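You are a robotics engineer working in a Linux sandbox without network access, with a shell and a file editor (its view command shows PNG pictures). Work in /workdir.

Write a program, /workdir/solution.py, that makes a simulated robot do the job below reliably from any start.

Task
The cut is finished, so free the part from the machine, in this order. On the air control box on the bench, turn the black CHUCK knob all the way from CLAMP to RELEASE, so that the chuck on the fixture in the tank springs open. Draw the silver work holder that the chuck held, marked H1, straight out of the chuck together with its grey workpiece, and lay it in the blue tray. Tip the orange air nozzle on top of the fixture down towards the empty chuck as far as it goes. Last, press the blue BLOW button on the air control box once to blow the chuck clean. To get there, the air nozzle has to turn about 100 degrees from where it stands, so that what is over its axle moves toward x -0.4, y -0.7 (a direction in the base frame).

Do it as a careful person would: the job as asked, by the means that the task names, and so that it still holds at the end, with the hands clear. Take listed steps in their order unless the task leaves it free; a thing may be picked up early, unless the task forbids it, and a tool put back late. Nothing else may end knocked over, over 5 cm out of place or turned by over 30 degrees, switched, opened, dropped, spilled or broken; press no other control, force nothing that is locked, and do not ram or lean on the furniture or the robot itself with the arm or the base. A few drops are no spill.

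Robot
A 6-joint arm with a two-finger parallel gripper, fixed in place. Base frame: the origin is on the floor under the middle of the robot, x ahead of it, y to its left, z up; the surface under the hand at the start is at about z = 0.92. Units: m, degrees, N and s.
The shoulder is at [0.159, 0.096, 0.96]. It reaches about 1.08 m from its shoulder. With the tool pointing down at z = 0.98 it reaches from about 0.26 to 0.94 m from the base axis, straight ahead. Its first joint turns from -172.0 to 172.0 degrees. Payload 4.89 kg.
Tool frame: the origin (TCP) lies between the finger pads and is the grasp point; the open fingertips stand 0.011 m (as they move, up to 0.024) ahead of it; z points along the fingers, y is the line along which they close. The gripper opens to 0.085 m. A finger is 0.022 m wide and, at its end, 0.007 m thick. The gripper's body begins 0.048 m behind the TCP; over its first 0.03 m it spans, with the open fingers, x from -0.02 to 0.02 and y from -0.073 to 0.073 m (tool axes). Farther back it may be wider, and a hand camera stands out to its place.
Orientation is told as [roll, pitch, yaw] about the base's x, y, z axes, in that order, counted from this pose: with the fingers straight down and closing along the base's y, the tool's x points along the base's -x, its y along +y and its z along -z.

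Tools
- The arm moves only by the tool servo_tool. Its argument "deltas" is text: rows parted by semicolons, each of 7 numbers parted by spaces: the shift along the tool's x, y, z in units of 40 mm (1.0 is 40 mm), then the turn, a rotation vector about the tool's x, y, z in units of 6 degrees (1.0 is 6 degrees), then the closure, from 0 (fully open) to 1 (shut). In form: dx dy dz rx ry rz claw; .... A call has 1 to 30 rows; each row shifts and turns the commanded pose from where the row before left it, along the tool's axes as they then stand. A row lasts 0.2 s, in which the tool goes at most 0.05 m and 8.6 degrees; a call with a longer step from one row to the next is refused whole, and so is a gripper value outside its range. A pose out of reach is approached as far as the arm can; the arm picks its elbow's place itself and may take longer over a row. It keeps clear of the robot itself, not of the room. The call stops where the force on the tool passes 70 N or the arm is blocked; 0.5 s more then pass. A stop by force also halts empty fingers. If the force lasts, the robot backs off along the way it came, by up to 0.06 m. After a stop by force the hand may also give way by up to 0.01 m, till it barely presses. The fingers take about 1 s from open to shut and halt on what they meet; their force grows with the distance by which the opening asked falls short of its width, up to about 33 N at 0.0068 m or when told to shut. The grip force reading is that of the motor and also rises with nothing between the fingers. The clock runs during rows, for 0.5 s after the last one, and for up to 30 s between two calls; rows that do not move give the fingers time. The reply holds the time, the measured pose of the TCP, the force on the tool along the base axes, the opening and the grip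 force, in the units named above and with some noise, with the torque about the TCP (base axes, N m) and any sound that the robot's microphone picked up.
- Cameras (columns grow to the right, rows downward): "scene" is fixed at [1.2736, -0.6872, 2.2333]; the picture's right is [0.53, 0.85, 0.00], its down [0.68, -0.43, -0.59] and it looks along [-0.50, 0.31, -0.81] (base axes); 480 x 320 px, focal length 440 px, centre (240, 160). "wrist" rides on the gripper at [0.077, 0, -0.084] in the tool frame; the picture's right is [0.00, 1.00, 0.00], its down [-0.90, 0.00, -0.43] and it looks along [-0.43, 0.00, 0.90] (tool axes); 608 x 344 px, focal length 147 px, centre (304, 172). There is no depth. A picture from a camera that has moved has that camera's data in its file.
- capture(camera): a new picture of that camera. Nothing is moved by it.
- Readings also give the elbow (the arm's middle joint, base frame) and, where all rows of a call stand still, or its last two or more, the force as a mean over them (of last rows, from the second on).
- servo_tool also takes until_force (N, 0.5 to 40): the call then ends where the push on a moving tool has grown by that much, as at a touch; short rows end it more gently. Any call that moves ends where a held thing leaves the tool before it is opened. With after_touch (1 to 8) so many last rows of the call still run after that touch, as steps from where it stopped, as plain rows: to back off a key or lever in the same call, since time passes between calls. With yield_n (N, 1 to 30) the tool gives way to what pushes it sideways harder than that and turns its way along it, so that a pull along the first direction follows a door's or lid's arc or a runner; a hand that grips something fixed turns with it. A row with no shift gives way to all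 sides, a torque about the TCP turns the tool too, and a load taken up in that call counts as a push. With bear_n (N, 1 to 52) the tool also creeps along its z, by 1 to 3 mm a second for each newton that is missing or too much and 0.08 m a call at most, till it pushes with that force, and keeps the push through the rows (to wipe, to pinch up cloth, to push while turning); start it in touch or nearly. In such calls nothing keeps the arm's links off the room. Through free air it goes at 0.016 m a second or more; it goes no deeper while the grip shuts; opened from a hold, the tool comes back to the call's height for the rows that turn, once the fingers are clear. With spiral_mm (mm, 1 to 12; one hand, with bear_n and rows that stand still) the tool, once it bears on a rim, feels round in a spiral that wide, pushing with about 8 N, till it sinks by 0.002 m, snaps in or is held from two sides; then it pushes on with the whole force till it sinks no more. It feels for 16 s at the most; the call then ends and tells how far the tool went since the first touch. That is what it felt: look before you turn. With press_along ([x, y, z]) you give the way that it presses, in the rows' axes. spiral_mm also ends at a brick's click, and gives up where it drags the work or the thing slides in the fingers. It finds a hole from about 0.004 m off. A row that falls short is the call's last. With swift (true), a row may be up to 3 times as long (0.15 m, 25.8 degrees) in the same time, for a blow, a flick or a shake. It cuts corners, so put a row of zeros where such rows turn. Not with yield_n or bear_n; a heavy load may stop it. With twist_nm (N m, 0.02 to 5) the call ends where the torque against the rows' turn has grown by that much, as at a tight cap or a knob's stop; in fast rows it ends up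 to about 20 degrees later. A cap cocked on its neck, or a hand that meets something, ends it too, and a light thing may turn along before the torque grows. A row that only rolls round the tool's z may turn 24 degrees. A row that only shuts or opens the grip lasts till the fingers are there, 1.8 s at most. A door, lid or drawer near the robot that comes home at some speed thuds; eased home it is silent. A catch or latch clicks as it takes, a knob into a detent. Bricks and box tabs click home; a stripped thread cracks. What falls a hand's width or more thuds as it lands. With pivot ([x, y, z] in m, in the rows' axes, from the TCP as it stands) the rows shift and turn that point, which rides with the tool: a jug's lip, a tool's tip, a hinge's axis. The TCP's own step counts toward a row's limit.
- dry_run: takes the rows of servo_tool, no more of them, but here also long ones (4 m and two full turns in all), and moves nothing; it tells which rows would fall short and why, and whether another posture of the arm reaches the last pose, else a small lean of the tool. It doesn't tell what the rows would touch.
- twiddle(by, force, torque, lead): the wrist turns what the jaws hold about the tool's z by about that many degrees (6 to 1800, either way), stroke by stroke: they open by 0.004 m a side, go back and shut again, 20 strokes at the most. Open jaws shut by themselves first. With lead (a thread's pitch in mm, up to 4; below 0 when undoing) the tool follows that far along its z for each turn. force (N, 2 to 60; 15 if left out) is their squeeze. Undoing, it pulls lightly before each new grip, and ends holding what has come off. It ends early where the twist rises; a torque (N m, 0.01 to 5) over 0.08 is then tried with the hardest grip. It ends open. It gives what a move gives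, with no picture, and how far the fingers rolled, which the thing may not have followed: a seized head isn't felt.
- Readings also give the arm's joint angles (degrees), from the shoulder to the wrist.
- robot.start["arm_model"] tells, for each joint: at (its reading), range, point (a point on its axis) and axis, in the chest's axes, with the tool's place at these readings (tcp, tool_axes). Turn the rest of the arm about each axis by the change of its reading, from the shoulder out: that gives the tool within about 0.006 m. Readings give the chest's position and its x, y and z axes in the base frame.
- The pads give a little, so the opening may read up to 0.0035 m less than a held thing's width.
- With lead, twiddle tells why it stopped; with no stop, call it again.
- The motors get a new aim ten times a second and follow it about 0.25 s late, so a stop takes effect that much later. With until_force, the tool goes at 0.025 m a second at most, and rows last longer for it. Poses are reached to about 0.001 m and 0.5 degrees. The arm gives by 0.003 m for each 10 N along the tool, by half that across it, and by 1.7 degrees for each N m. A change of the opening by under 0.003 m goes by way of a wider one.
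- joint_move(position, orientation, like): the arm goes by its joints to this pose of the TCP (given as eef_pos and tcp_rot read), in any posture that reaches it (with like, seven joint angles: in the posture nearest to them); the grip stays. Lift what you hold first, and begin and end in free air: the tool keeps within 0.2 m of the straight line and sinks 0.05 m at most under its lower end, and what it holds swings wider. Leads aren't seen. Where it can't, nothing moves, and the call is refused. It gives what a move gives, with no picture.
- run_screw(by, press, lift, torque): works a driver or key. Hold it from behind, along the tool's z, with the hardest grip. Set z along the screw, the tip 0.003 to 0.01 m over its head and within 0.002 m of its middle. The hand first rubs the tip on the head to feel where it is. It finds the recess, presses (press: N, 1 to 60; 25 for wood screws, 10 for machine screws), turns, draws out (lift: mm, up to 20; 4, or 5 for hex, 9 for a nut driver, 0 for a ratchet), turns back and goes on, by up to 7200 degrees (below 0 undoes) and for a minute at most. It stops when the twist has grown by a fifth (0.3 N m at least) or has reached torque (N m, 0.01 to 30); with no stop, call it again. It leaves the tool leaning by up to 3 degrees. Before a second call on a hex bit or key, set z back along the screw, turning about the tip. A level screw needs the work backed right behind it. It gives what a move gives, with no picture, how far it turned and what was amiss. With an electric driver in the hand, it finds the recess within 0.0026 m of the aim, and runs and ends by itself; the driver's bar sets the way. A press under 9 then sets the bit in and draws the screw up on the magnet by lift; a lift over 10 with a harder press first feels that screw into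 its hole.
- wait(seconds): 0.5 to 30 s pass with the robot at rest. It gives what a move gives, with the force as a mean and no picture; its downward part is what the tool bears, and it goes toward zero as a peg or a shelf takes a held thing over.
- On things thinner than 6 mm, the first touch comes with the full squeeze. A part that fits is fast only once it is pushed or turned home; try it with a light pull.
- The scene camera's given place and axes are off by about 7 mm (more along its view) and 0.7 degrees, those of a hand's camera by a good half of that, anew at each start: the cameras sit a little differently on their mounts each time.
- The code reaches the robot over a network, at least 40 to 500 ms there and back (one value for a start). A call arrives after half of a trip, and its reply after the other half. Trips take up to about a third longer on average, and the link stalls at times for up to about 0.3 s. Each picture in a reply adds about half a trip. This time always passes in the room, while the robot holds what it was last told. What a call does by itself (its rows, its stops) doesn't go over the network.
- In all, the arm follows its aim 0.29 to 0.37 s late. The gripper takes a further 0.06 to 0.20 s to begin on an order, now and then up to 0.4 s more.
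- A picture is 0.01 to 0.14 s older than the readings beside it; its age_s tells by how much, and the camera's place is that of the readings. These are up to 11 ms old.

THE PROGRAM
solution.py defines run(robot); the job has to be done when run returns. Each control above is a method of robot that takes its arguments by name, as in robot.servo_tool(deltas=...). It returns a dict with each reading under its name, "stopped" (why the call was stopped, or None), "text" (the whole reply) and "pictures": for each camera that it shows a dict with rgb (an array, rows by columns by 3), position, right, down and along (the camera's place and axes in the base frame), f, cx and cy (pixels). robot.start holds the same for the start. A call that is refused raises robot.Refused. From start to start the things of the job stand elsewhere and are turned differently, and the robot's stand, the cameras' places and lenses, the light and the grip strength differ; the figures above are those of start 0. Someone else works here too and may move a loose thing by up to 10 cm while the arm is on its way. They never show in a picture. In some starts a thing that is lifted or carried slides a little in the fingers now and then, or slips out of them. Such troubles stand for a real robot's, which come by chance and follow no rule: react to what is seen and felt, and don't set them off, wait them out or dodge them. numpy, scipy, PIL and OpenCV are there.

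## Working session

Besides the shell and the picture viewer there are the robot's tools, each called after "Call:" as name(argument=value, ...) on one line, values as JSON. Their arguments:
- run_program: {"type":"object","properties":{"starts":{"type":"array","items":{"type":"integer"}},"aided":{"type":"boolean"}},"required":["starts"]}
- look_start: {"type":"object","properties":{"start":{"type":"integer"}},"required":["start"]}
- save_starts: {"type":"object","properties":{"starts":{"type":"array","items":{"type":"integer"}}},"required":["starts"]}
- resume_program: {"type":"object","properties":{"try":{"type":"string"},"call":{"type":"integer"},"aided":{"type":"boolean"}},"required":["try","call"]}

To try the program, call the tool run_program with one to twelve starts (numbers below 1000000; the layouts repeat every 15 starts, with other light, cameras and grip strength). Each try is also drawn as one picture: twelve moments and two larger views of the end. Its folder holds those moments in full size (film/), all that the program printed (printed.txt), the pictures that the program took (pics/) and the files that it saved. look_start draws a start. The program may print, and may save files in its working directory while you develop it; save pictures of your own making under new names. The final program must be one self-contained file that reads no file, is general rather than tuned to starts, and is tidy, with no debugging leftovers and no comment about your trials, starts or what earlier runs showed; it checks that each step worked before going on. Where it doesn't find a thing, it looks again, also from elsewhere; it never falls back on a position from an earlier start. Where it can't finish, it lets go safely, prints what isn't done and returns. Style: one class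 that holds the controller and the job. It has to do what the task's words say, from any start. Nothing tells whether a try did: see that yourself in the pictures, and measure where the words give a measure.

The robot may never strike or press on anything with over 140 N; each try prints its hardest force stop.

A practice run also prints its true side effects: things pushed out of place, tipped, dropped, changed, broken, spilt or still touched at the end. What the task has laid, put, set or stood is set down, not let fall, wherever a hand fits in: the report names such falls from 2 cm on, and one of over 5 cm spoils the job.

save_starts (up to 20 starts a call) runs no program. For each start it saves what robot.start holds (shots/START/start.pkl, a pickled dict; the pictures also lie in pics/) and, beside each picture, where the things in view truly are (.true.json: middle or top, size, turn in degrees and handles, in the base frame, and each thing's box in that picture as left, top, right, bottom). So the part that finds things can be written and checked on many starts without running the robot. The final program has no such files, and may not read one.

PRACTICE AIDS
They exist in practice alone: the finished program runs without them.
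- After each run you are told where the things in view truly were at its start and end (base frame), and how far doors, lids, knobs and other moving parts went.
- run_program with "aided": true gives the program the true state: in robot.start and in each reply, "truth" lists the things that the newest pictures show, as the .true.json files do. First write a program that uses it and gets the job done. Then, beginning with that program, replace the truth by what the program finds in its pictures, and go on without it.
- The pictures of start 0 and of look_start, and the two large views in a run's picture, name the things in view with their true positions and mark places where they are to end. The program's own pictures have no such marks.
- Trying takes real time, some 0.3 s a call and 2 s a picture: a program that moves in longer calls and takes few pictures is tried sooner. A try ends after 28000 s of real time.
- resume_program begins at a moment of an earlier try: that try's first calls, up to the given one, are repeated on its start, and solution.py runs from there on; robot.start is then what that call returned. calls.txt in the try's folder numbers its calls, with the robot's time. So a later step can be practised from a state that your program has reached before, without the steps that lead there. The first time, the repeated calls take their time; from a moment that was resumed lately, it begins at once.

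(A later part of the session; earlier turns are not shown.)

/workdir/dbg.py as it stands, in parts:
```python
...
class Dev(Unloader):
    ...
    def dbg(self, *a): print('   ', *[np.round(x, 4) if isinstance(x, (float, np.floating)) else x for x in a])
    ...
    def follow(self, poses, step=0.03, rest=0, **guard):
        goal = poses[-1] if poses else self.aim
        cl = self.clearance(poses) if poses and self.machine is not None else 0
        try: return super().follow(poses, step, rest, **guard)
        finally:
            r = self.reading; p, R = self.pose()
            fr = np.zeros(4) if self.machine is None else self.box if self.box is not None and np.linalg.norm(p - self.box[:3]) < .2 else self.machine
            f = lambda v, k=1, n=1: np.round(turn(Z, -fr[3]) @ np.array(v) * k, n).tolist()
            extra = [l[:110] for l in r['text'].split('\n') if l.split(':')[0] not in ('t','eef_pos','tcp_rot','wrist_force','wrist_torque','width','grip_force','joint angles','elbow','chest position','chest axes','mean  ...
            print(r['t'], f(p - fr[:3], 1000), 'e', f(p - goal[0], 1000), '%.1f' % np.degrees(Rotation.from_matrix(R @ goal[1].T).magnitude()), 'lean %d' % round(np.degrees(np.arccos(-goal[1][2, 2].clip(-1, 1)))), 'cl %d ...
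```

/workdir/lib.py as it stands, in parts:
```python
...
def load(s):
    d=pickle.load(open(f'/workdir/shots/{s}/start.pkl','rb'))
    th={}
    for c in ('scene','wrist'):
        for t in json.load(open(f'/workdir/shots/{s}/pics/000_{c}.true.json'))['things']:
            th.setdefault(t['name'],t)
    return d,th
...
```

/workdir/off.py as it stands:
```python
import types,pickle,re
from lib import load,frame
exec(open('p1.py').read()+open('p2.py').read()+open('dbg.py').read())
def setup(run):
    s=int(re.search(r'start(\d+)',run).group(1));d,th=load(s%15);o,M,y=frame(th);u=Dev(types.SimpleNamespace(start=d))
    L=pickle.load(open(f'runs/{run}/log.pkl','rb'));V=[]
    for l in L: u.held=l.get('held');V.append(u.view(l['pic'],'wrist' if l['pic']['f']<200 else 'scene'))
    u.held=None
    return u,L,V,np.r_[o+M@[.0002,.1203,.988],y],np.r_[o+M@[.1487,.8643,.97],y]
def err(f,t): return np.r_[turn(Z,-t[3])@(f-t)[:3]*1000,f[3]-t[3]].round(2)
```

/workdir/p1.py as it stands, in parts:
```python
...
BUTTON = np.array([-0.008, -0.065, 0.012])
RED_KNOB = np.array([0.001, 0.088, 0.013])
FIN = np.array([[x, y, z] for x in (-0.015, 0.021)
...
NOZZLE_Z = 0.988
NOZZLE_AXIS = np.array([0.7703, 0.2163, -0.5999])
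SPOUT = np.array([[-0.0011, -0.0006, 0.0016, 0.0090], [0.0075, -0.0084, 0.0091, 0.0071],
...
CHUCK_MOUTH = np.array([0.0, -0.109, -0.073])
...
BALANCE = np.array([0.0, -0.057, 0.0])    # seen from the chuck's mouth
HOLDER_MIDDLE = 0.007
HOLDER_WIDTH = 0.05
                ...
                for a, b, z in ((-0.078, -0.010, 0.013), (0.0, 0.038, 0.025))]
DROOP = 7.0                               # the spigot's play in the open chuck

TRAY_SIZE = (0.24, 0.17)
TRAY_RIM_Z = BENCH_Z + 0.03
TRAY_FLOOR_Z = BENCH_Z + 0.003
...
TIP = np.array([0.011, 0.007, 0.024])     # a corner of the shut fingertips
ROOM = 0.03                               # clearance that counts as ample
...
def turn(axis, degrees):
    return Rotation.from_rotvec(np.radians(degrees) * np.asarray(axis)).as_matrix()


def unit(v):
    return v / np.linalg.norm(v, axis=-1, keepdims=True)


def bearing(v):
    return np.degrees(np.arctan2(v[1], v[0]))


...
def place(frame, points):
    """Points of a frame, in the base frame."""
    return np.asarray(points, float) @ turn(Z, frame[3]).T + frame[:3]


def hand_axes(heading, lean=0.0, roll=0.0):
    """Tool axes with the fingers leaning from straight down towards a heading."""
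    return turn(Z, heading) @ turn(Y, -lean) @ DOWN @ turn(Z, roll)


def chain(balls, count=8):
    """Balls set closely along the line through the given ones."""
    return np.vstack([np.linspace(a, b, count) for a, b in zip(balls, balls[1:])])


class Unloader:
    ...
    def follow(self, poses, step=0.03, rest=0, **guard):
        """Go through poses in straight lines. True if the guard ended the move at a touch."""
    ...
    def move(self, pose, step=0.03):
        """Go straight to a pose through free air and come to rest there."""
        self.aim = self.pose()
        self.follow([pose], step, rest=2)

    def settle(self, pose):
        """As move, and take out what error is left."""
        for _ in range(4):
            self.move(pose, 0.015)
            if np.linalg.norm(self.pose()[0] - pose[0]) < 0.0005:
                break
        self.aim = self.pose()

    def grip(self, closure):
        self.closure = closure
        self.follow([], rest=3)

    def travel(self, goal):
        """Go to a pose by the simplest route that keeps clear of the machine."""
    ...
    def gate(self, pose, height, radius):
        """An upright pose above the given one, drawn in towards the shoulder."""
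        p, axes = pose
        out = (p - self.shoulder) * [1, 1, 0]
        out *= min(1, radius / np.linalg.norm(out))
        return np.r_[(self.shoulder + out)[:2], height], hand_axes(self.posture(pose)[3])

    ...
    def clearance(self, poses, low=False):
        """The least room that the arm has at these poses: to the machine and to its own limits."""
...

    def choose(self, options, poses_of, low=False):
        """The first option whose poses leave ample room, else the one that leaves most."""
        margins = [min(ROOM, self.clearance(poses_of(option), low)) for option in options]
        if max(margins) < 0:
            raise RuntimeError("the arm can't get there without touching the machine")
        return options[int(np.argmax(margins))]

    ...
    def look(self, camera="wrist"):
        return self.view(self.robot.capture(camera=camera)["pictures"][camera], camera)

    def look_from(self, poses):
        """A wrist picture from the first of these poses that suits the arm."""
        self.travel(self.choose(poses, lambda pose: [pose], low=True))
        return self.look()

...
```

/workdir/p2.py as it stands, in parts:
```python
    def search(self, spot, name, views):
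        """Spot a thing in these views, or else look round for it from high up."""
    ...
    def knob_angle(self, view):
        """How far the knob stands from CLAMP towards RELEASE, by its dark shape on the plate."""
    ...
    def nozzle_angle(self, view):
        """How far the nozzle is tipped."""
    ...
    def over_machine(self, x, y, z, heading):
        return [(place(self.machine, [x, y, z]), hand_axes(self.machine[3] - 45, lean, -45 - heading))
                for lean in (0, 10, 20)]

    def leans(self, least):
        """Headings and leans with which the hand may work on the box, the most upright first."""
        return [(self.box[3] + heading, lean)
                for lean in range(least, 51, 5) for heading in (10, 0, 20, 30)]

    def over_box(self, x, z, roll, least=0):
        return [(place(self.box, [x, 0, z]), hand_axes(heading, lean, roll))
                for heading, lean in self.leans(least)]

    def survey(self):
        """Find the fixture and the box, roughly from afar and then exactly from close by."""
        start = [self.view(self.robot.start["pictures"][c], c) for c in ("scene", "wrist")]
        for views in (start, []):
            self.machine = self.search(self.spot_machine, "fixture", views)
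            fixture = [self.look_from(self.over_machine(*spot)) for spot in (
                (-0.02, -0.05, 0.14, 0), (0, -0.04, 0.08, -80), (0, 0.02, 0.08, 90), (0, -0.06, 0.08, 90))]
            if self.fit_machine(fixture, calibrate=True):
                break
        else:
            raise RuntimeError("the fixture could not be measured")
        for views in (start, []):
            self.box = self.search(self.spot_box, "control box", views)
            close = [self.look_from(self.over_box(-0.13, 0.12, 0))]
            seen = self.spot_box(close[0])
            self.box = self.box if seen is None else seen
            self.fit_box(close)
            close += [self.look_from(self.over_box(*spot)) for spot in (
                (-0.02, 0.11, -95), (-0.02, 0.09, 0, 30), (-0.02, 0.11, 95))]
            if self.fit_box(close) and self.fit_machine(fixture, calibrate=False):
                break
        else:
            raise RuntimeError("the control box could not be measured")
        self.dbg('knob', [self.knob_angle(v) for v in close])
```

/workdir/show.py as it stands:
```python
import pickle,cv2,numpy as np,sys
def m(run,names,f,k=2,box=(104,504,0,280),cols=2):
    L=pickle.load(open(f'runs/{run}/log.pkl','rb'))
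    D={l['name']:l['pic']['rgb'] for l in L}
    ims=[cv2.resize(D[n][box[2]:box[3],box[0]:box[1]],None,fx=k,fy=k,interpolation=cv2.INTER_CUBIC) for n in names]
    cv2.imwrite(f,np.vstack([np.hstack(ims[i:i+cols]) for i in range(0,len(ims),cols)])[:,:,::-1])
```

```bash
cd /workdir && grep -n -i "stopped\|asked" runs/*/calls.txt | head; grep -n "stopped" runs/00[34]*/printed.txt | cut -c1-400 | head; cat runs/005_start9/solution.py | tail -50; python3 -c "
from show import m
import pickle
L=pickle.load(open('runs/005_start9/log.pkl','rb'));print([l['name'] for l in L])"
```

```text
            s.take(s.r.servo_tool(deltas=';'.join(' '.join('%.5f'%v for v in r) for r in rows[i:i+30]),**kw))
            if s.rep['stopped']: break
        s.cp,s.cR=(s.p,s.R) if s.rep['stopped'] else (p,R)
        r=s.rep;f=lambda v,k=1,n=1:np.round(s.M.T@np.array(v)*k,n).tolist()
        extra=[l for l in r['text'].split('\n') if l.split(':')[0] not in ('t','eef_pos','tcp_rot','wrist_force','wrist_torque','width','grip_force','joint angles','elbow','chest position','chest axes','mean force',"joints allow a turn about the tool's z of")]
        print(f(p-s.o,1000),'e',f(s.p-p,1000),f(Rot.from_matrix(s.R@R.T).as_rotvec(),57.3),'F',f(r.get('mean force',r['wrist_force'])),'T',f(r['wrist_torque'],1,2),'w',r['width'],r['grip_force'],*extra)
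        return s.rep
    def move(s,p,R=None,**kw): return s.path([(p,s.cR if R is None else R)],**kw)
    def snap(s,name,cam='wrist'):
        rep=s.r.capture(camera=cam)
        s.log.append(dict(name=name,pic=rep['pictures'][cam],p=s.p,R=s.R,truth=rep.get('truth')))
        pickle.dump(s.log,open('log.pkl','wb'))
        return rep
def run(robot):
    c=C(robot)
    o=np.array([.812,.045,0]); M=Rz(45); c.o,c.M=o,M
    W=lambda x,y,z:o+M@np.array([x,y,z])
    def O(az,t=0,roll=0): return M@Rz(az)@Ry(-t)@DOWN@Rz(roll)
    def G(t,out=0,up=0): return W(0,.011-out,.915)+M@Rx(t)@np.array([0,-.057,.003+up]),O(90,t)
    c.move(*G(7.4,0,.06)); c.move(*G(7.4),step=.015,hold=2); c.snap('g0')
    c.move(c.cp,claw=1,hold=2); c.snap('g1')
    for t in (5,2.5,0): c.move(*G(t),hold=2)
    for out in (.005,.015,.03,.045,.06,.075): c.move(*G(0,out),until_force=20,hold=2)
    c.snap('g2')
    c.move(c.cp+[0,0,.1],step=.02,hold=2); c.snap('g3'); c.snap('s1','scene')
    c.move(W(-.1,-.05,1.23),step=.03)
    c.move(W(-.14,.6,1.23),O(24),step=.03,hold=2); c.snap('t0')
    T=W(-.14,.799,0)
    c.move(T+[0,0,1.1],step=.03,hold=2); c.snap('t1')
    c.move(T+[0,0,1.0],step=.03,hold=2); c.snap('t2'); c.snap('s2','scene')
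    c.move(T+[0,0,.94],step=.003,until_force=4)
    c.move(c.cp,hold=2)
    c.move(c.cp,claw=.1,hold=2)
    c.move(T+[0,0,1.08],claw=0,hold=2); c.snap('t3')
    c.move(W(-.14,.6,1.23),O(0))
    c.move(W(-.08,.05,1.23),O(0))
    ax=np.array([.7705,.2164,-.6]);ax/=np.linalg.norm(ax);R=O(15.7,53.1)
    P=W(0,.1203,.988)
    def N(deg,r=.03):
        a=np.radians(44+deg);d=np.array([-np.cos(a),-np.sin(a),0]);t=np.array([np.sin(a),-np.cos(a),0])
        return P+R@(r*d-.0055*t+[-.011,.007*np.clip(np.cos(a)*3,-1,1),-.012])
    c.move(N(-10)+[0,0,.05],R,claw=1); c.snap('n0')
    c.move(N(-10),step=.02,hold=2); c.snap('n1')
    for a in range(0,121,10):
        r=c.move(N(a),hold=2,until_force=12)
        if a in(50,100): c.snap('n%d'%a)
        if r['stopped'] or np.linalg.norm(r['wrist_force'])>20: break
    c.snap('s3','scene')
    c.move(N(80)); c.move(c.cp+[0,0,.06],hold=2); c.snap('n3')
    c.move(W(.02,.1,1.05),O(0),claw=0,hold=2); c.snap('n4')
['g0', 'g1', 'g2', 'g3', 's1', 't0', 't1', 't2', 's2', 't3', 'n0', 'n1', 'n50', 'n100', 's3', 'n3', 'n4']
```

```bash
cd /workdir && python3 -c "
from show import m
m('005_start9',['g0','g2','t1','t2','t3','n4'],'pics/a.png',k=1.25,box=(0,608,0,344),cols=2)"; head -30 runs/009_start13/calls.txt | cut -c1-200
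```

```text
1 4.3 s servo_tool
2 4.4 s capture
3 8.5 s servo_tool
4 8.6 s capture
5 15.6 s servo_tool
6 17.3 s servo_tool
7 17.4 s capture
8 19.2 s servo_tool
9 19.4 s capture
10 26.6 s servo_tool
11 28.1 s servo_tool
12 28.2 s capture
13 33.0 s servo_tool
14 33.1 s capture
15 37.0 s servo_tool
16 37.1 s capture
17 40.9 s servo_tool
18 41.1 s capture
19 45.7 s servo_tool
20 48.2 s servo_tool
21 50.4 s servo_tool
22 51.7 s servo_tool
23 53.0 s servo_tool
24 54.4 s servo_tool
25 54.5 s capture
26 55.9 s servo_tool
27 57.2 s servo_tool
28 58.5 s servo_tool
29 59.9 s servo_tool
30 61.2 s servo_tool
```

View /workdir/pics/a.png

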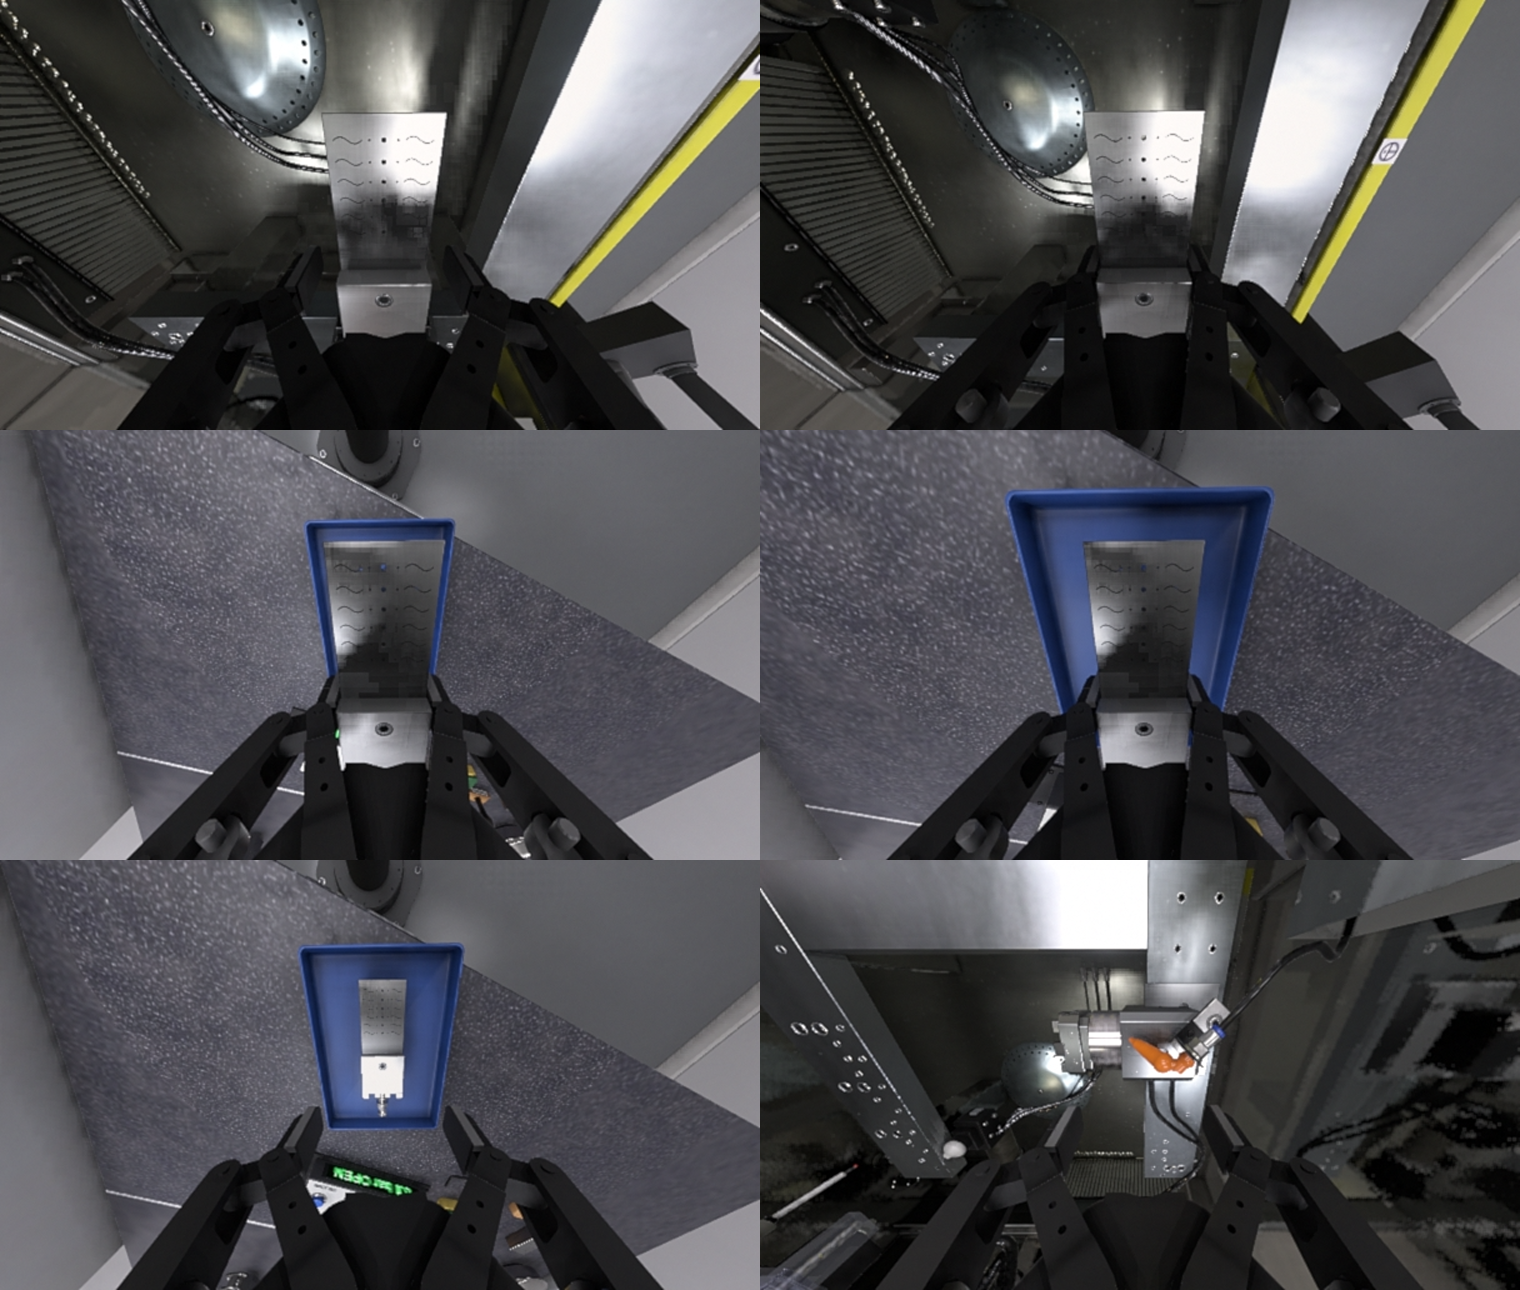

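```bash
cd /workdir && python3 - <<'E'
s=open('p1.py').read()
s=s.replace('''def chain(balls, count=8):''','''def raised(pose, height):
    return pose[0] + height * Z, pose[1]


def chain(balls, count=8):''')
s=s.replace('''    def choose(self, options, poses_of, low=False):
        """The first option whose poses leave ample room, else the one that leaves most."""
        margins = [min(ROOM, self.clearance(poses_of(option), low)) for option in options]
        if max(margins) < 0:''','''    def choose(self, options, poses_of, low=False, room=ROOM):
        """The first option whose poses leave ample room, else the one that leaves most."""
        margins = []
        for option in options:
            margins.append(self.clearance(poses_of(option), low))
            if margins[-1] >= room:
                break
        if max(margins) < 0:''')
s=s.replace('''        self.travel(self.choose(poses, lambda pose: [pose], low=True))''','''        self.travel(self.choose(poses, lambda pose: [pose], low=True, room=0.022))''')
open('p1.py','w').write(s)
s=open('p2.py').read()
s=s.replace("        self.dbg('knob', [self.knob_angle(v) for v in close])\n",'''        self.dbg('knob', [self.knob_angle(v) for v in close])
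        self.tray = self.search(self.spot_tray, "tray", [close[0]] + start)
''')
open('p2.py','w').write(s.rstrip('\n')+'\n')
E
cat > p3.py <<'E'

    # -------------------------------------------------------------------- knob

    def knob_path(self, begin):
        """Poses that turn the knob's fin from an angle to past its stop, as squarely as may be."""
        def pose(angle, along):
            fin = turn(Z, self.box[3] + angle) @ X
            across = unit(np.cross(fin, along))
            axes = np.stack([np.cross(across, along), across, along], axis=1)
            return self.box[:3] + 0.002 * fin + 0.02 * Z - 0.016 * along, axes

        def squarest(angle):
            face = turn(Z, self.box[3] + min(angle, 90)) @ Y
            ways = [hand_axes(self.box[3] + heading, lean)[:, 2]
                    for heading in range(0, 91, 10) for lean in range(0, 51, 5)]
            ways.sort(key=lambda along: abs(along @ face) + 0.6 * np.hypot(*along[:2]))
            return self.choose(ways, lambda along: [raised(pose(angle, along), height)
                                                    for height in (0, 0.06)], room=0.015)

        angles = np.linspace(begin, KNOB_TURN + 14, 27)
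        ways = unit(np.linspace(squarest(angles[0]), squarest(angles[-1]), len(angles)))
        path = [pose(angle, along) for angle, along in zip(angles, ways)]
        corners = [[x * TIP[0], y * 0.019, TIP[2]] for x in (-1, 1) for y in (-1, 1)]
        lowest = min(p[2] + (corners @ axes[2]).min() for p, axes in path)
        return [raised(stage, max(0, self.box[2] + 0.006 - lowest)) for stage in path]

    def turn_knob(self):
        angle = 0
        for _ in range(4):
            path = self.knob_path(angle)
            self.travel(raised(path[0], 0.06))
            self.grip(0.72)
            self.settle(path[0])
            self.grip(1.0)
            if self.reading["width"] > 0.004:
                self.follow(path[1:], twist_nm=0.7)
            self.dbg('torque', self.reading['wrist_torque']); self.look()
            self.grip(0.72)
            p, axes = self.aim
            self.follow([(p - 0.015 * axes[:, 2], axes), (p + 0.06 * Z, axes)], step=0.015)
            self.grip(0.0)
            self.dbg('knob here', self.knob_angle(self.look()))
            angle = self.knob_angle(self.look_from(self.over_box(-0.02, 0.11, -95)))
            self.dbg('knob', angle)
            if angle > KNOB_TURN - 8:
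                return
        raise RuntimeError(f"the knob stands at about {angle} degrees")

    # ------------------------------------------------------------------ holder

    @staticmethod
    def holding(holder, held):
        """The tool pose that goes with a pose of the holder, for this hold on it."""
        axes = holder[1] @ held[1].T
        return holder[0] - axes @ held[0], axes

    def in_chuck(self, droop=0.0, drawn=0.0):
        """The holder's pose in the chuck, hanging by an angle or drawn out by a length."""
        axes = turn(X, droop)
        return (place(self.machine, CHUCK_MOUTH + axes @ BALANCE - drawn * Y),
                turn(Z, self.machine[3]) @ axes)

    def in_tray(self):
        """Poses in which the holder may lie in the tray, the most central first."""
        poses = []
        for aside, skew in ((0, 0), (0, 15), (0, -15), (0.025, 0), (-0.025, 0)):
            for way in (90, -90):
                axes = turn(Z, self.tray[3] + way + skew)
                p = place(self.tray, aside * Y) - HOLDER_MIDDLE * axes[:, 1]
                poses.append((np.r_[p[:2], TRAY_FLOOR_Z + HOLDER_WIDTH / 2], axes))
        return poses

    def room_in_tray(self, holder):
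        """How far a holder at this pose keeps from the tray's walls."""
        corners = (holder[0] + HOLDER_CORNERS @ holder[1].T - self.tray[:3]) @ turn(Z, self.tray[3])
        return (np.divide(TRAY_SIZE, 2) - TRAY_WALL - np.abs(corners[:, :2])).min()

    def holds(self):
        return abs(self.reading["width"] - HOLDER_WIDTH) < 0.006

    def draw_holder(self):
        stations = [self.in_chuck(DROOP), self.in_chuck(drawn=DRAW)]
        grips = [hand_axes(90, -lean).T for lean in (0, 10, 20, 28)]
        options = [((-0.003 * axes[:, 2], axes), spot) for axes in grips for spot in self.in_tray()]
        held, _ = self.choose(options, lambda option: [
            raised(self.holding(holder, option[0]), height)
            for holder in stations + [option[1]] for height in (0, 0.1)], room=0.022)
        hanging, drawn = (self.holding(holder, held) for holder in stations)
        self.travel(raised(hanging, 0.11))
        self.settle(raised(hanging, 0.045))
        if self.follow([hanging], step=0.005, until_force=12):
            raise RuntimeError("something is in the way of the fingers at the holder")
        self.grip(1.0)
        if not self.holds():
            raise RuntimeError("the fingers did not close on the holder")
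        way = [self.holding(self.in_chuck(), held), drawn]
        if self.follow([raised(pose, SAG) for pose in way], step=0.005, until_force=25):
            raise RuntimeError("the chuck does not let go of the holder")
        self.held = held
        self.look()
        self.move(raised(drawn, 0.1), step=0.02)
        if not self.holds():
            raise RuntimeError("the holder is not in the fingers")

    def see_tray(self):
        self.tray = self.search(self.spot_tray, "tray", (self.look(c) for c in ("wrist", "scene")))
        self.dbg('tray', self.tray)

    def lay_holder(self):
        for _ in range(6):
            spot = self.choose(self.in_tray(), lambda holder: [
                raised(self.holding(holder, self.held), height) for height in (0, 0.1)], room=0.022)
            down = self.holding(spot, self.held)
            self.travel(raised(down, 0.11))
            self.move(raised(down, 0.06))
            self.see_tray()
            self.dbg('room', self.room_in_tray(spot))
            if self.room_in_tray(spot) > 0.01:
                touched = self.follow([raised(down, -0.015)], step=0.004, until_force=9)
                if touched and self.pose()[0][2] < down[0][2] + 0.012:
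                    break
            self.move(raised(down, 0.11))
        else:
            raise RuntimeError("the holder could not be set down in the tray")
        self.grip(0.15)
        self.held = None
        self.move(raised(down, 0.12), step=0.02)
        self.grip(0.0)
        self.see_tray()
        self.dbg('room', self.room_in_tray(spot))

    # ------------------------------------------------------- nozzle and button

    def behind_spout(self, angle):
        """The pose in which the shut fingertips touch a spout that is tipped by this angle."""
        axes = hand_axes(self.machine[3] + bearing(NOZZLE_AXIS), np.degrees(np.arccos(-NOZZLE_AXIS[2])))
        spout = turn(Z, 44 + angle) @ -X
        corner = [TIP[0], TIP[1] * np.clip(3 * spout[0], -1, 1), 0.012]
        return self.machine[:3] + axes @ (0.03 * spout - 0.0055 * np.cross(Z, spout) - corner), axes

    def tip_nozzle(self):
        angle = 0
        for _ in range(3):
            first = self.behind_spout(angle - 12)
            self.travel(raised(first, 0.06))
            self.grip(1.0)
            self.settle(first)
            path = [self.behind_spout(a) for a in np.linspace(angle - 8, NOZZLE_TURN + 22, 30)]
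            at_stop = self.follow(path, until_force=8)
            self.move(self.behind_spout(NOZZLE_TURN - 20))
            self.move(raised(self.aim, 0.07))
            self.grip(0.0)
            angle = self.nozzle_angle(self.look_from(self.over_machine(0.01, -0.02, 0.085, 0)))
            self.dbg('nozzle', angle, at_stop)
            if at_stop and angle > NOZZLE_TURN - 10:
                return
        raise RuntimeError(f"the nozzle stands at about {angle} degrees")

    def press_blow(self):
        def pose(way, height):
            axes = hand_axes(*way)
            return place(self.box, BUTTON + [-0.002, 0, height]) - axes @ (TIP * [1, 0, 1]), axes

        way = self.choose(self.leans(25), lambda w: [pose(w, -0.005), pose(w, 0.07)], room=0.015)
        self.travel(pose(way, 0.07))
        self.grip(1.0)
        self.settle(pose(way, 0.006))
        touched = self.follow([pose(way, -0.014)], step=0.001, until_force=6)
        depth = pose(way, 0)[0][2] - self.pose()[0][2]
        clicked = "click" in self.reading["text"]
        self.dbg('button', touched, depth, clicked)
        self.move(pose(way, 0.07))
        if not (clicked or touched and 0.0035 < depth < 0.009):
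            raise RuntimeError("the button did not go in")

    def work(self):
        self.survey()
        self.dbg('FIT', self.machine, self.box, self.mount, self.tray)
        self.turn_knob()
        self.draw_holder()
        self.lay_holder()
        self.tip_nozzle()
        self.press_blow()
        self.grip(0.0)
        self.travel(self.gate(self.pose(), 1.23, 0.6))
E
python3 - <<'E'
s=open('/workdir/p1.py').read()
s=s.replace('''RED_KNOB = np''','''KNOB_TURN = 90
RED_KNOB = np''',1)
s=s.replace('''NOZZLE_AXIS = np''','''NOZZLE_TURN = 100
NOZZLE_AXIS = np''',1)
s=s.replace('''DROOP = 7.0 ''','''HOLDER_CORNERS = np.array([[-0.025, -0.082, 0], [0.025, -0.082, 0],
                           [-0.025, 0.05, 0], [0.025, 0.05, 0], [0, 0.096, 0]])
DRAW = 0.07                               # this far out, the spigot is clear of the chuck
SAG = 0.002                               # the arm gives this much under the weight
DROOP = 7.0 ''',1)
s=s.replace('''TRAY_RIM_Z =''','''TRAY_WALL = 0.01
TRAY_RIM_Z =''',1)
open('/workdir/p1.py','w').write(s)
s=open('/workdir/dbg.py').read()
s=s.replace("l[:110]","l[:200]").replace("'w', r['width']","'T', f(r['wrist_torque'],1,2), 'w', r['width']")
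open('/workdir/dbg.py','w').write('\n\n'+s)
E
cat > exp.py <<'E'
def run(robot):
    u = Dev(robot)
    try:
        u.work()
    finally:
        pickle.dump(u.log, open('log.pkl', 'wb'))
E
cat > mk.sh <<'E'
cat p1.py p2.py p3.py dbg.py exp.py > solution.py && python3 -m py_compile solution.py
E
sh mk.sh; sed -i "s/open('p2.py').read()+/open('p2.py').read()+open('p3.py').read()+/" off.py
```

```text
(no output)
```

Call:
run_program(starts=[13,4,0])

```text
start 13: the program crashed; ended at 60 s after 25 calls; force stops 0; side effects: chuck valve is still touched; picture: runs/010_start13/film.png
truly, at the start (base frame, m): chuck valve middle [0.806, 0.671, 0.982], turned to 90.0 degrees (shut 0.0, open 90.0); work holder middle [0.656, -0.193, 0.915], turned -146.0 degrees; finished parts tray top [0.559, 0.404, 0.923], turned 99.0 degrees; air nozzle middle [0.663, -0.079, 0.994], turned to 0.0 degrees (shut 0.0, open 100.0); blow button middle [0.797, 0.606, 0.977], slid to -0.0 (shut 0.0, open 0.005)
truly, at the end (base frame, m): chuck valve middle [0.805, 0.672, 0.982], turned to -0.0 degrees (shut 0.0, open 90.0); work holder middle [0.656, -0.196, 0.913], turned -92.0 degrees; air nozzle middle [0.663, -0.079, 0.994], turned to 0.0 degrees (shut 0.0, open 100.0); blow button middle [0.797, 0.606, 0.977], slid to -0.0 (shut 0.0, open 0.005); air supply valve middle [0.806, 0.759, 0.982], turned to 90.0 degrees (shut 0.0, open 90.0); hex key middle [0.71, 0.89, 0.922], turned -80.0 degrees; sponge middle [0.8, 0.91, 0.936]; work holder middle [0.956, 0.87, 0.945], turned 0.0 degrees; work holder middle [0.976, 0.95, 0.945], turned 0.0 degrees; rubber stamp middle [0.85, 1.02, 0.959], turned -90.0 degrees; finished parts tray middle [0.559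, 0.404, 0.935], turned 99.0 degrees; nail brush middle [0.71, 1.04, 0.937], turned -90.0 degrees
truly, parts that move: chuck valve turns from 0 (shut) to 90 (open) degrees: 90 at the start, -0 to 90 on the way, -0 at the end; air nozzle turns from 0 (shut) to 100 (open) degrees: 0 at the start, 0 to 0 on the way, 0 at the end; blow button slides from 0 (shut) to 5 (open) mm: -0 at the start, -0 to -0 on the way, -0 at the end; chuck turns from 0 (shut) to 360 (open) degrees: -0 at the start, -0 to -0 on the way, -0 at the end; clamp screw turns from 0 (shut) to 180 (open) degrees: 0 at the start, 0 to 0 on the way, 0 at the end; air supply valve turns from 0 (shut) to 90 (open) degrees: 90 at the start, 90 to 90 on the way, 90 at the end
 [-0.3, 0.1, 0.1] T [0.01, -0.02, 0.03] w 0.0849 0.0
    pic 6
37.6 [-20.1, -0.6, 110.2] e [-0.1, -0.6, 0.2] 0.3 lean 45 cl 23 F [0.0, 0.3, -0.2] T [0.0, -0.03, -0.01] w 0.0849 0.1
    pic 7
    box 0.0817 [40, 40, 29, 37, 20, 40, 38, 40, 40, 40, 33, 27, 29, 7, 40, 40]
    machine 0.5856 0.0204 0.3401 0.0792
    knob [np.int64(5), np.int64(7), np.int64(3), np.int64(-3)]
    FIT [ 0.6554 -0.0716  0.986   0.1204] [ 0.8051  0.6715  0.9692 -0.0005] [ 0.0026  0.0006 -0.0087  0.1964  0.0895 -0.1836] [  0.5716   0.4124   0.95   -81.    ]
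42.1 [-9.9, -1.6, 96.3] e [0.2, 0.5, -0.7] 0.4 lean 50 cl 21 F [0.2, -0.2, 0.0] T [-0.02, -0.04, -0.02] w 0.0849 0.1
44.3 [-9.9, -1.6, 96.6] e [0.2, 0.5, -0.4] 0.3 lean 50 cl 0 F [-0.0, 0.1, -0.0] T [-0.01, 0.01, -0.02] w 0.0243 0.1
46.2 [-9.0, -1.0, 37.1] e [1.1, 1.1, 0.1] 0.3 lean 50 cl 30 F [0.0, -0.2, -0.1] T [0.02, -0.01, -0.01] w 0.0243 0.1
47.5 [-10.4, -3.0, 37.5] e [-0.3, -0.9, 0.5] 0.2 lean 50 cl 30 F [-0.2, 0.0, -0.0] T [-0.01, -0.01, 0.05] w 0.0243 0.0
48.9 [-9.3, -2.6, 35.8] e [0.8, -0.5, -1.2] 0.2 lean 50 cl 30 F [0.0, 0.1, -0.1] T [-0.02, 0.02, -0.01] w 0.0243 0.1
50.2 [-11.0, -1.9, 38.0] e [-0.9, 0.2, 1.0] 0.5 lean 50 cl 30 F [-0.0, -0.1, -0.2] T [-0.01, 0.01, 0.02] w 0.0243 0.0
52.0 [-10.8, -3.4, 37.7] e [0.2, -1.5, -0.3] 1.1 lean 50 cl 0 F [-1.1, -3.4, -0.2] T [-0.41, -0.41, 0.44] w 0.0117 35.6
59.9 [-13.7, 0.7, 40.5] e [-4.3, 3.9, 1.5] 10.4 lean 40 cl 16 F [0.2, 3.8, 4.2] T [0.12, 0.22, -0.29] w 0.0147 35.6 heard: click stopped in row 25: the torque grew by the amount asked; the commanded pose is now the measured one
Traceback (most recent call last):
  File "solution.py", line 806, in run
    u.work()
    ~~~~~~^^
  File "solution.py", line 772, in work
    self.turn_knob()
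    ~~~~~~~~~~~~~~^^
  File "solution.py", line 629, in turn_knob
    self.follow(path[1:], twist_nm=0.7)
    ~~~~~~~~~~~^^^^^^^^^^^^^^^^^^^^^^^^
  File "solution.py", line 796, in follow
    try: return super().follow(poses, step, rest, **guard)
                ~~~~~~~~~~~~~~^^^^^^^^^^^^^^^^^^^^^^^^^^^^
  File "solution.py", line 169, in follow
    raise RuntimeError(f"a move was stopped: {why}")
RuntimeError: a move was stopped: stopped in row 25: the torque grew by the amount asked; the commanded pose is now the measured one

start 4: the program crashed; ended at 65 s after 25 calls; force stops 0; side effects: chuck valve is still touched; picture: runs/010_start4/film.png
truly, at the start (base frame, m): chuck valve middle [0.832, -0.237, 0.982], turned to 90.0 degrees (shut 0.0, open 90.0); work holder middle [0.115, -0.742, 0.915], turned 169.0 degrees; finished parts tray top [0.406, -0.281, 0.923], turned 131.0 degrees; air nozzle middle [0.201, -0.666, 0.994], turned to 0.0 degrees (shut 0.0, open 100.0); blow button middle [0.78, -0.276, 0.977], slid to -0.0 (shut 0.0, open 0.005); finished parts tray middle [0.406, -0.281, 0.935], turned 131.0 degrees
truly, at the end (base frame, m): chuck valve middle [0.832, -0.235, 0.982], turned to -0.0 degrees (shut 0.0, open 90.0); work holder middle [0.113, -0.744, 0.913], turned -137.0 degrees; finished parts tray top [0.406, -0.281, 0.923], turned 131.0 degrees; air nozzle middle [0.201, -0.666, 0.994], turned to 0.0 degrees (shut 0.0, open 100.0); blow button middle [0.78, -0.276, 0.977], slid to -0.0 (shut 0.0, open 0.005); air supply valve middle [0.895, -0.174, 0.982], turned to 90.0 degrees (shut 0.0, open 90.0); hex key middle [0.919, -0.014, 0.922], turned -125.0 degrees; sponge middle [0.997, -0.064,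 0.936]; work holder middle [1.15, -0.16, 0.945], turned -45.0 degrees; finished parts tray middle [0.406, -0.281, 0.935], turned 131.0 degrees
truly, parts that move: chuck valve turns from 0 (shut) to 90 (open) degrees: 90 at the start, -0 to 90 on the way, -0 at the end; air nozzle turns from 0 (shut) to 100 (open) degrees: 0 at the start, 0 to 0 on the way, 0 at the end; blow button slides from 0 (shut) to 5 (open) mm: -0 at the start, -0 to -0 on the way, -0 at the end; chuck turns from 0 (shut) to 360 (open) degrees: -0 at the start, -0 to -0 on the way, -0 at the end; clamp screw turns from 0 (shut) to 180 (open) degrees: 0 at the start, 0 to 0 on the way, 0 at the end; air supply valve turns from 0 (shut) to 90 (open) degrees: 90 at the start, 90 to 90 on the way, 90 at the end
.8] 0.5 lean 30 cl 42 F [0.1, 0.1, -0.0] T [-0.0, 0.01, 0.0] w 0.0852 0.0
    pic 6
42.4 [-20.8, 0.7, 109.6] e [-0.8, 0.7, -0.4] 0.2 lean 0 cl 35 F [-0.3, 0.0, 0.2] T [-0.0, 0.01, 0.01] w 0.0852 0.1
    pic 7
    box 0.0969 [22, 0, 27, 0, 40, 40, 27, 23, 40, 40, 36, 40, 40, 38, 30, 40]
    machine 0.4277 -45.2718 0.3476 0.0756
    knob [np.int64(-1), np.int64(-3), np.int64(-1), np.int64(-1)]
    FIT [  0.201   -0.6553   0.9867 -44.8718] [  0.8319  -0.2353   0.9699 -44.9882] [ 0.0015  0.0028  0.0018 -0.0382 -0.0149 -0.0224] [ 0.421  -0.3164  0.95   42.    ]
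47.5 [2.9, -0.1, 96.8] e [0.9, -0.1, 0.8] 0.1 lean 0 cl 26 F [-0.0, -0.1, -0.1] T [0.02, -0.02, 0.0] w 0.0852 0.0
50.1 [2.9, -0.1, 96.9] e [0.9, -0.1, 0.9] 0.2 lean 0 cl 0 F [0.0, 0.0, 0.2] T [0.0, 0.01, -0.01] w 0.0241 0.1
52.5 [1.7, -0.4, 36.4] e [-0.3, -0.4, 0.4] 0.3 lean 0 cl 43 F [-0.0, -0.3, 0.1] T [-0.01, 0.02, -0.02] w 0.0241 0.0
54.1 [2.0, 0.1, 35.4] e [-0.0, 0.1, -0.6] 0.2 lean 0 cl 43 F [-0.0, -0.1, -0.1] T [-0.01, 0.02, 0.02] w 0.0241 0.0
55.8 [2.0, 0.1, 35.4] e [-0.0, 0.1, -0.6] 0.2 lean 0 cl 43 F [0.4, -0.1, 0.0] T [-0.01, -0.01, 0.02] w 0.0241 0.1
57.3 [1.8, 0.1, 36.5] e [-0.2, 0.1, 0.5] 0.3 lean 0 cl 43 F [-0.2, -0.2, -0.1] T [0.01, 0.01, 0.04] w 0.0241 0.1
59.5 [1.8, -0.5, 36.4] e [-0.0, -0.6, -0.1] 0.2 lean 0 cl 0 F [-0.1, -1.7, 0.3] T [-0.08, 0.12, -0.13] w 0.0088 40.8
65.3 [0.0, 1.8, 36.6] e [0.5, -0.1, 0.6] 13.3 lean 0 cl 43 F [-0.7, 0.1, -0.8] T [-0.01, 0.0, -0.7] w 0.0093 40.8 heard: click stopped in row 26: the torque grew by the amount asked; the commanded pose is now the measured one
Traceback (most recent call last):
  File "solution.py", line 806, in run
    u.work()
    ~~~~~~^^
  File "solution.py", line 772, in work
    self.turn_knob()
    ~~~~~~~~~~~~~~^^
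  File "solution.py", line 629, in turn_knob
    self.follow(path[1:], twist_nm=0.7)
    ~~~~~~~~~~~^^^^^^^^^^^^^^^^^^^^^^^^
  File "solution.py", line 796, in follow
    try: return super().follow(poses, step, rest, **guard)
                ~~~~~~~~~~~~~~^^^^^^^^^^^^^^^^^^^^^^^^^^^^
  File "solution.py", line 169, in follow
    raise RuntimeError(f"a move was stopped: {why}")
RuntimeError: a move was stopped: stopped in row 26: the torque grew by the amount asked; the commanded pose is now the measured one

start 0: the program ran to its end; ended at 204 s after 80 calls; force stops 0; side effects: none; picture: runs/010_start0/film.png
truly, at the start (base frame, m): chuck valve middle [0.974, -0.095, 0.982], turned to 90.0 degrees (shut 0.0, open 90.0); work holder middle [0.257, -0.6, 0.915], turned 169.0 degrees; finished parts tray top [0.816, 0.071, 0.923], turned -146.0 degrees; air nozzle middle [0.342, -0.525, 0.994], turned to 0.0 degrees (shut 0.0, open 100.0); blow button middle [0.921, -0.135, 0.977], slid to -0.0 (shut 0.0, open 0.005)
truly, at the end (base frame, m): chuck valve middle [0.974, -0.093, 0.982], turned to -0.0 degrees (shut 0.0, open 90.0); work holder middle [0.786, 0.047, 0.949], turned 34.0 degrees; finished parts tray top [0.816, 0.071, 0.923], turned -146.0 degrees; air nozzle middle [0.334, -0.518, 0.981], turned to 100.0 degrees (shut 0.0, open 100.0); blow button middle [0.921, -0.135, 0.977], slid to -0.0 (shut 0.0, open 0.005); finished parts tray middle [0.816, 0.071, 0.935], turned -146.0 degrees; metal workpiece middle [0.849, 0.09, 0.949], turned 34.0 degrees
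truly, parts that move: chuck valve turns from 0 (shut) to 90 (open) degrees: 90 at the start, -0 to 90 on the way, -0 at the end; air nozzle turns from 0 (shut) to 100 (open) degrees: 0 at the start, 0 to 100 on the way, 100 at the end; blow button slides from 0 (shut) to 5 (open) mm: -0 at the start, -0 to 4.3 on the way, -0 at the end; chuck turns from 0 (shut) to 360 (open) degrees: -0 at the start, -0 to -0 on the way, -0 at the end; clamp screw turns from 0 (shut) to 180 (open) degrees: 0 at the start, 0 to 0 on the way, -0 at the end; air supply valve turns from 0 (shut) to 90 (open) degrees: 90 at the start, 90 to 90 on the way, 90 at the end; tank door slides from 0 (shut) to 270 (open) mm: 270 at the start, 270 to 270 on the way, 270 at the end
54.4 [13.5, 0.7, 39.1] e [-1.1, 1.0, 0.4] 0.5 lean 53 cl 36 F [0.1, 0.1, 0.0] T [0.03, -0.0, 0.02] w 0.0002 24.1
156.0 [15.5, -1.9, 39.2] e [0.8, -1.6, 0.5] 0.4 lean 53 cl 36 F [0.4, -0.4, 0.2] T [-0.04, 0.04, -0.04] w 0.0002 24.6
157.6 [15.9, 0.1, 39.4] e [1.3, 0.4, 0.7] 0.4 lean 53 cl 36 F [-0.4, 0.2, 0.1] T [0.04, -0.0, 0.02] w 0.0002 24.5
159.2 [13.9, -0.3, 38.4] e [-0.7, -0.0, -0.3] 0.6 lean 53 cl 36 F [0.2, -0.1, -0.2] T [-0.01, 0.0, 0.03] w 0.0002 24.0
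165.1 [-4.5, -35.2, 2.4] e [9.1, -11.1, 8.6] 0.4 lean 53 cl 37 F [1.5, 0.1, 1.4] T [-0.02, -0.04, -0.01] w 0.0002 24.4 stopped in row 25: the force on the tool changed by as much as was asked; the commanded pose now lies on the row's line, as far along as the tool got
166.7 [0.2, -36.3, 5.8] e [0.7, 0.1, -0.5] 0.4 lean 53 cl 64 F [-0.0, -0.2, 0.0] T [0.03, -0.0, 0.03] w 0.0002 24.1
168.7 [-0.3, -37.9, 75.1] e [0.2, -1.5, -1.2] 0.5 lean 53 cl 69 F [0.0, 0.2, 0.1] T [0.01, -0.01, 0.03] w 0.0002 24.5
171.3 [-0.3, -37.9, 74.9] e [0.2, -1.5, -1.4] 0.5 lean 53 cl 0 F [-0.1, -0.0, 0.1] T [0.01, 0.01, 0.0] w 0.0848 0.1
174.7 [9.4, -19.0, 87.4] e [-0.6, 1.0, 2.4] 0.3 lean 0 cl 75 F [-0.0, -0.3, 0.0] T [-0.02, 0.02, 0.01] w 0.0848 0.0
    pic 15
    nozzle 97 True
183.7 [-7.4, -65.6, 111.2] e [2.7, -0.5, 2.8] 0.3 lean 25 cl 54 F [0.2, -0.2, -0.2] T [0.01, 0.01, 0.01] w 0.0848 0.0
186.5 [-7.4, -65.6, 111.3] e [2.7, -0.5, 2.9] 0.3 lean 25 cl 0 F [-0.1, 0.1, -0.1] T [-0.0, 0.01, 0.0] w 0.0001 23.8
188.9 [-10.8, -66.3, 41.8] e [-0.7, -1.2, -2.6] 0.4 lean 25 cl 70 F [-0.1, -0.0, -0.2] T [0.01, -0.03, -0.01] w 0.0001 23.5
190.4 [-10.9, -64.9, 44.1] e [-0.7, 0.1, -0.3] 0.4 lean 25 cl 70 F [-0.0, 0.2, 0.2] T [0.01, 0.01, -0.03] w 0.0001 24.2
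192.0 [-10.2, -64.6, 44.6] e [-0.0, 0.4, 0.2] 0.4 lean 25 cl 70 F [-0.0, -0.2, 0.2] T [-0.02, 0.01, -0.03] w 0.0001 23.9
196.1 [-10.4, -64.0, 34.5] e [-0.2, 1.0, 10.1] 0.2 lean 25 cl 75 F [0.1, -0.6, 2.4] T [0.01, 0.01, 0.02] w 0.0001 23.0 heard: click stopped in row 16: the force on the tool changed by as much as was asked; the commanded pose now lies on the row's line, as far along as the tool got
    button True 0.0039 True
198.1 [-10.5, -65.8, 107.2] e [-0.4, -0.8, -1.2] 0.3 lean 25 cl 54 F [-0.2, -0.0, 0.4] T [0.01, 0.01, 0.0] w 0.0001 23.9
200.7 [-10.5, -65.8, 107.2] e [-0.4, -0.8, -1.2] 0.4 lean 25 cl 0 F [-0.0, -0.1, 0.0] T [-0.01, 0.01, 0.0] w 0.0846 0.2
203.9 [-81.5, 521.6, 244.2] e [-2.7, 3.6, -0.1] 0.2 lean 0 cl 62 F [-0.9, -0.2, 0.1] T [-0.02, -0.01, 0.0] w 0.0846 0.0
```

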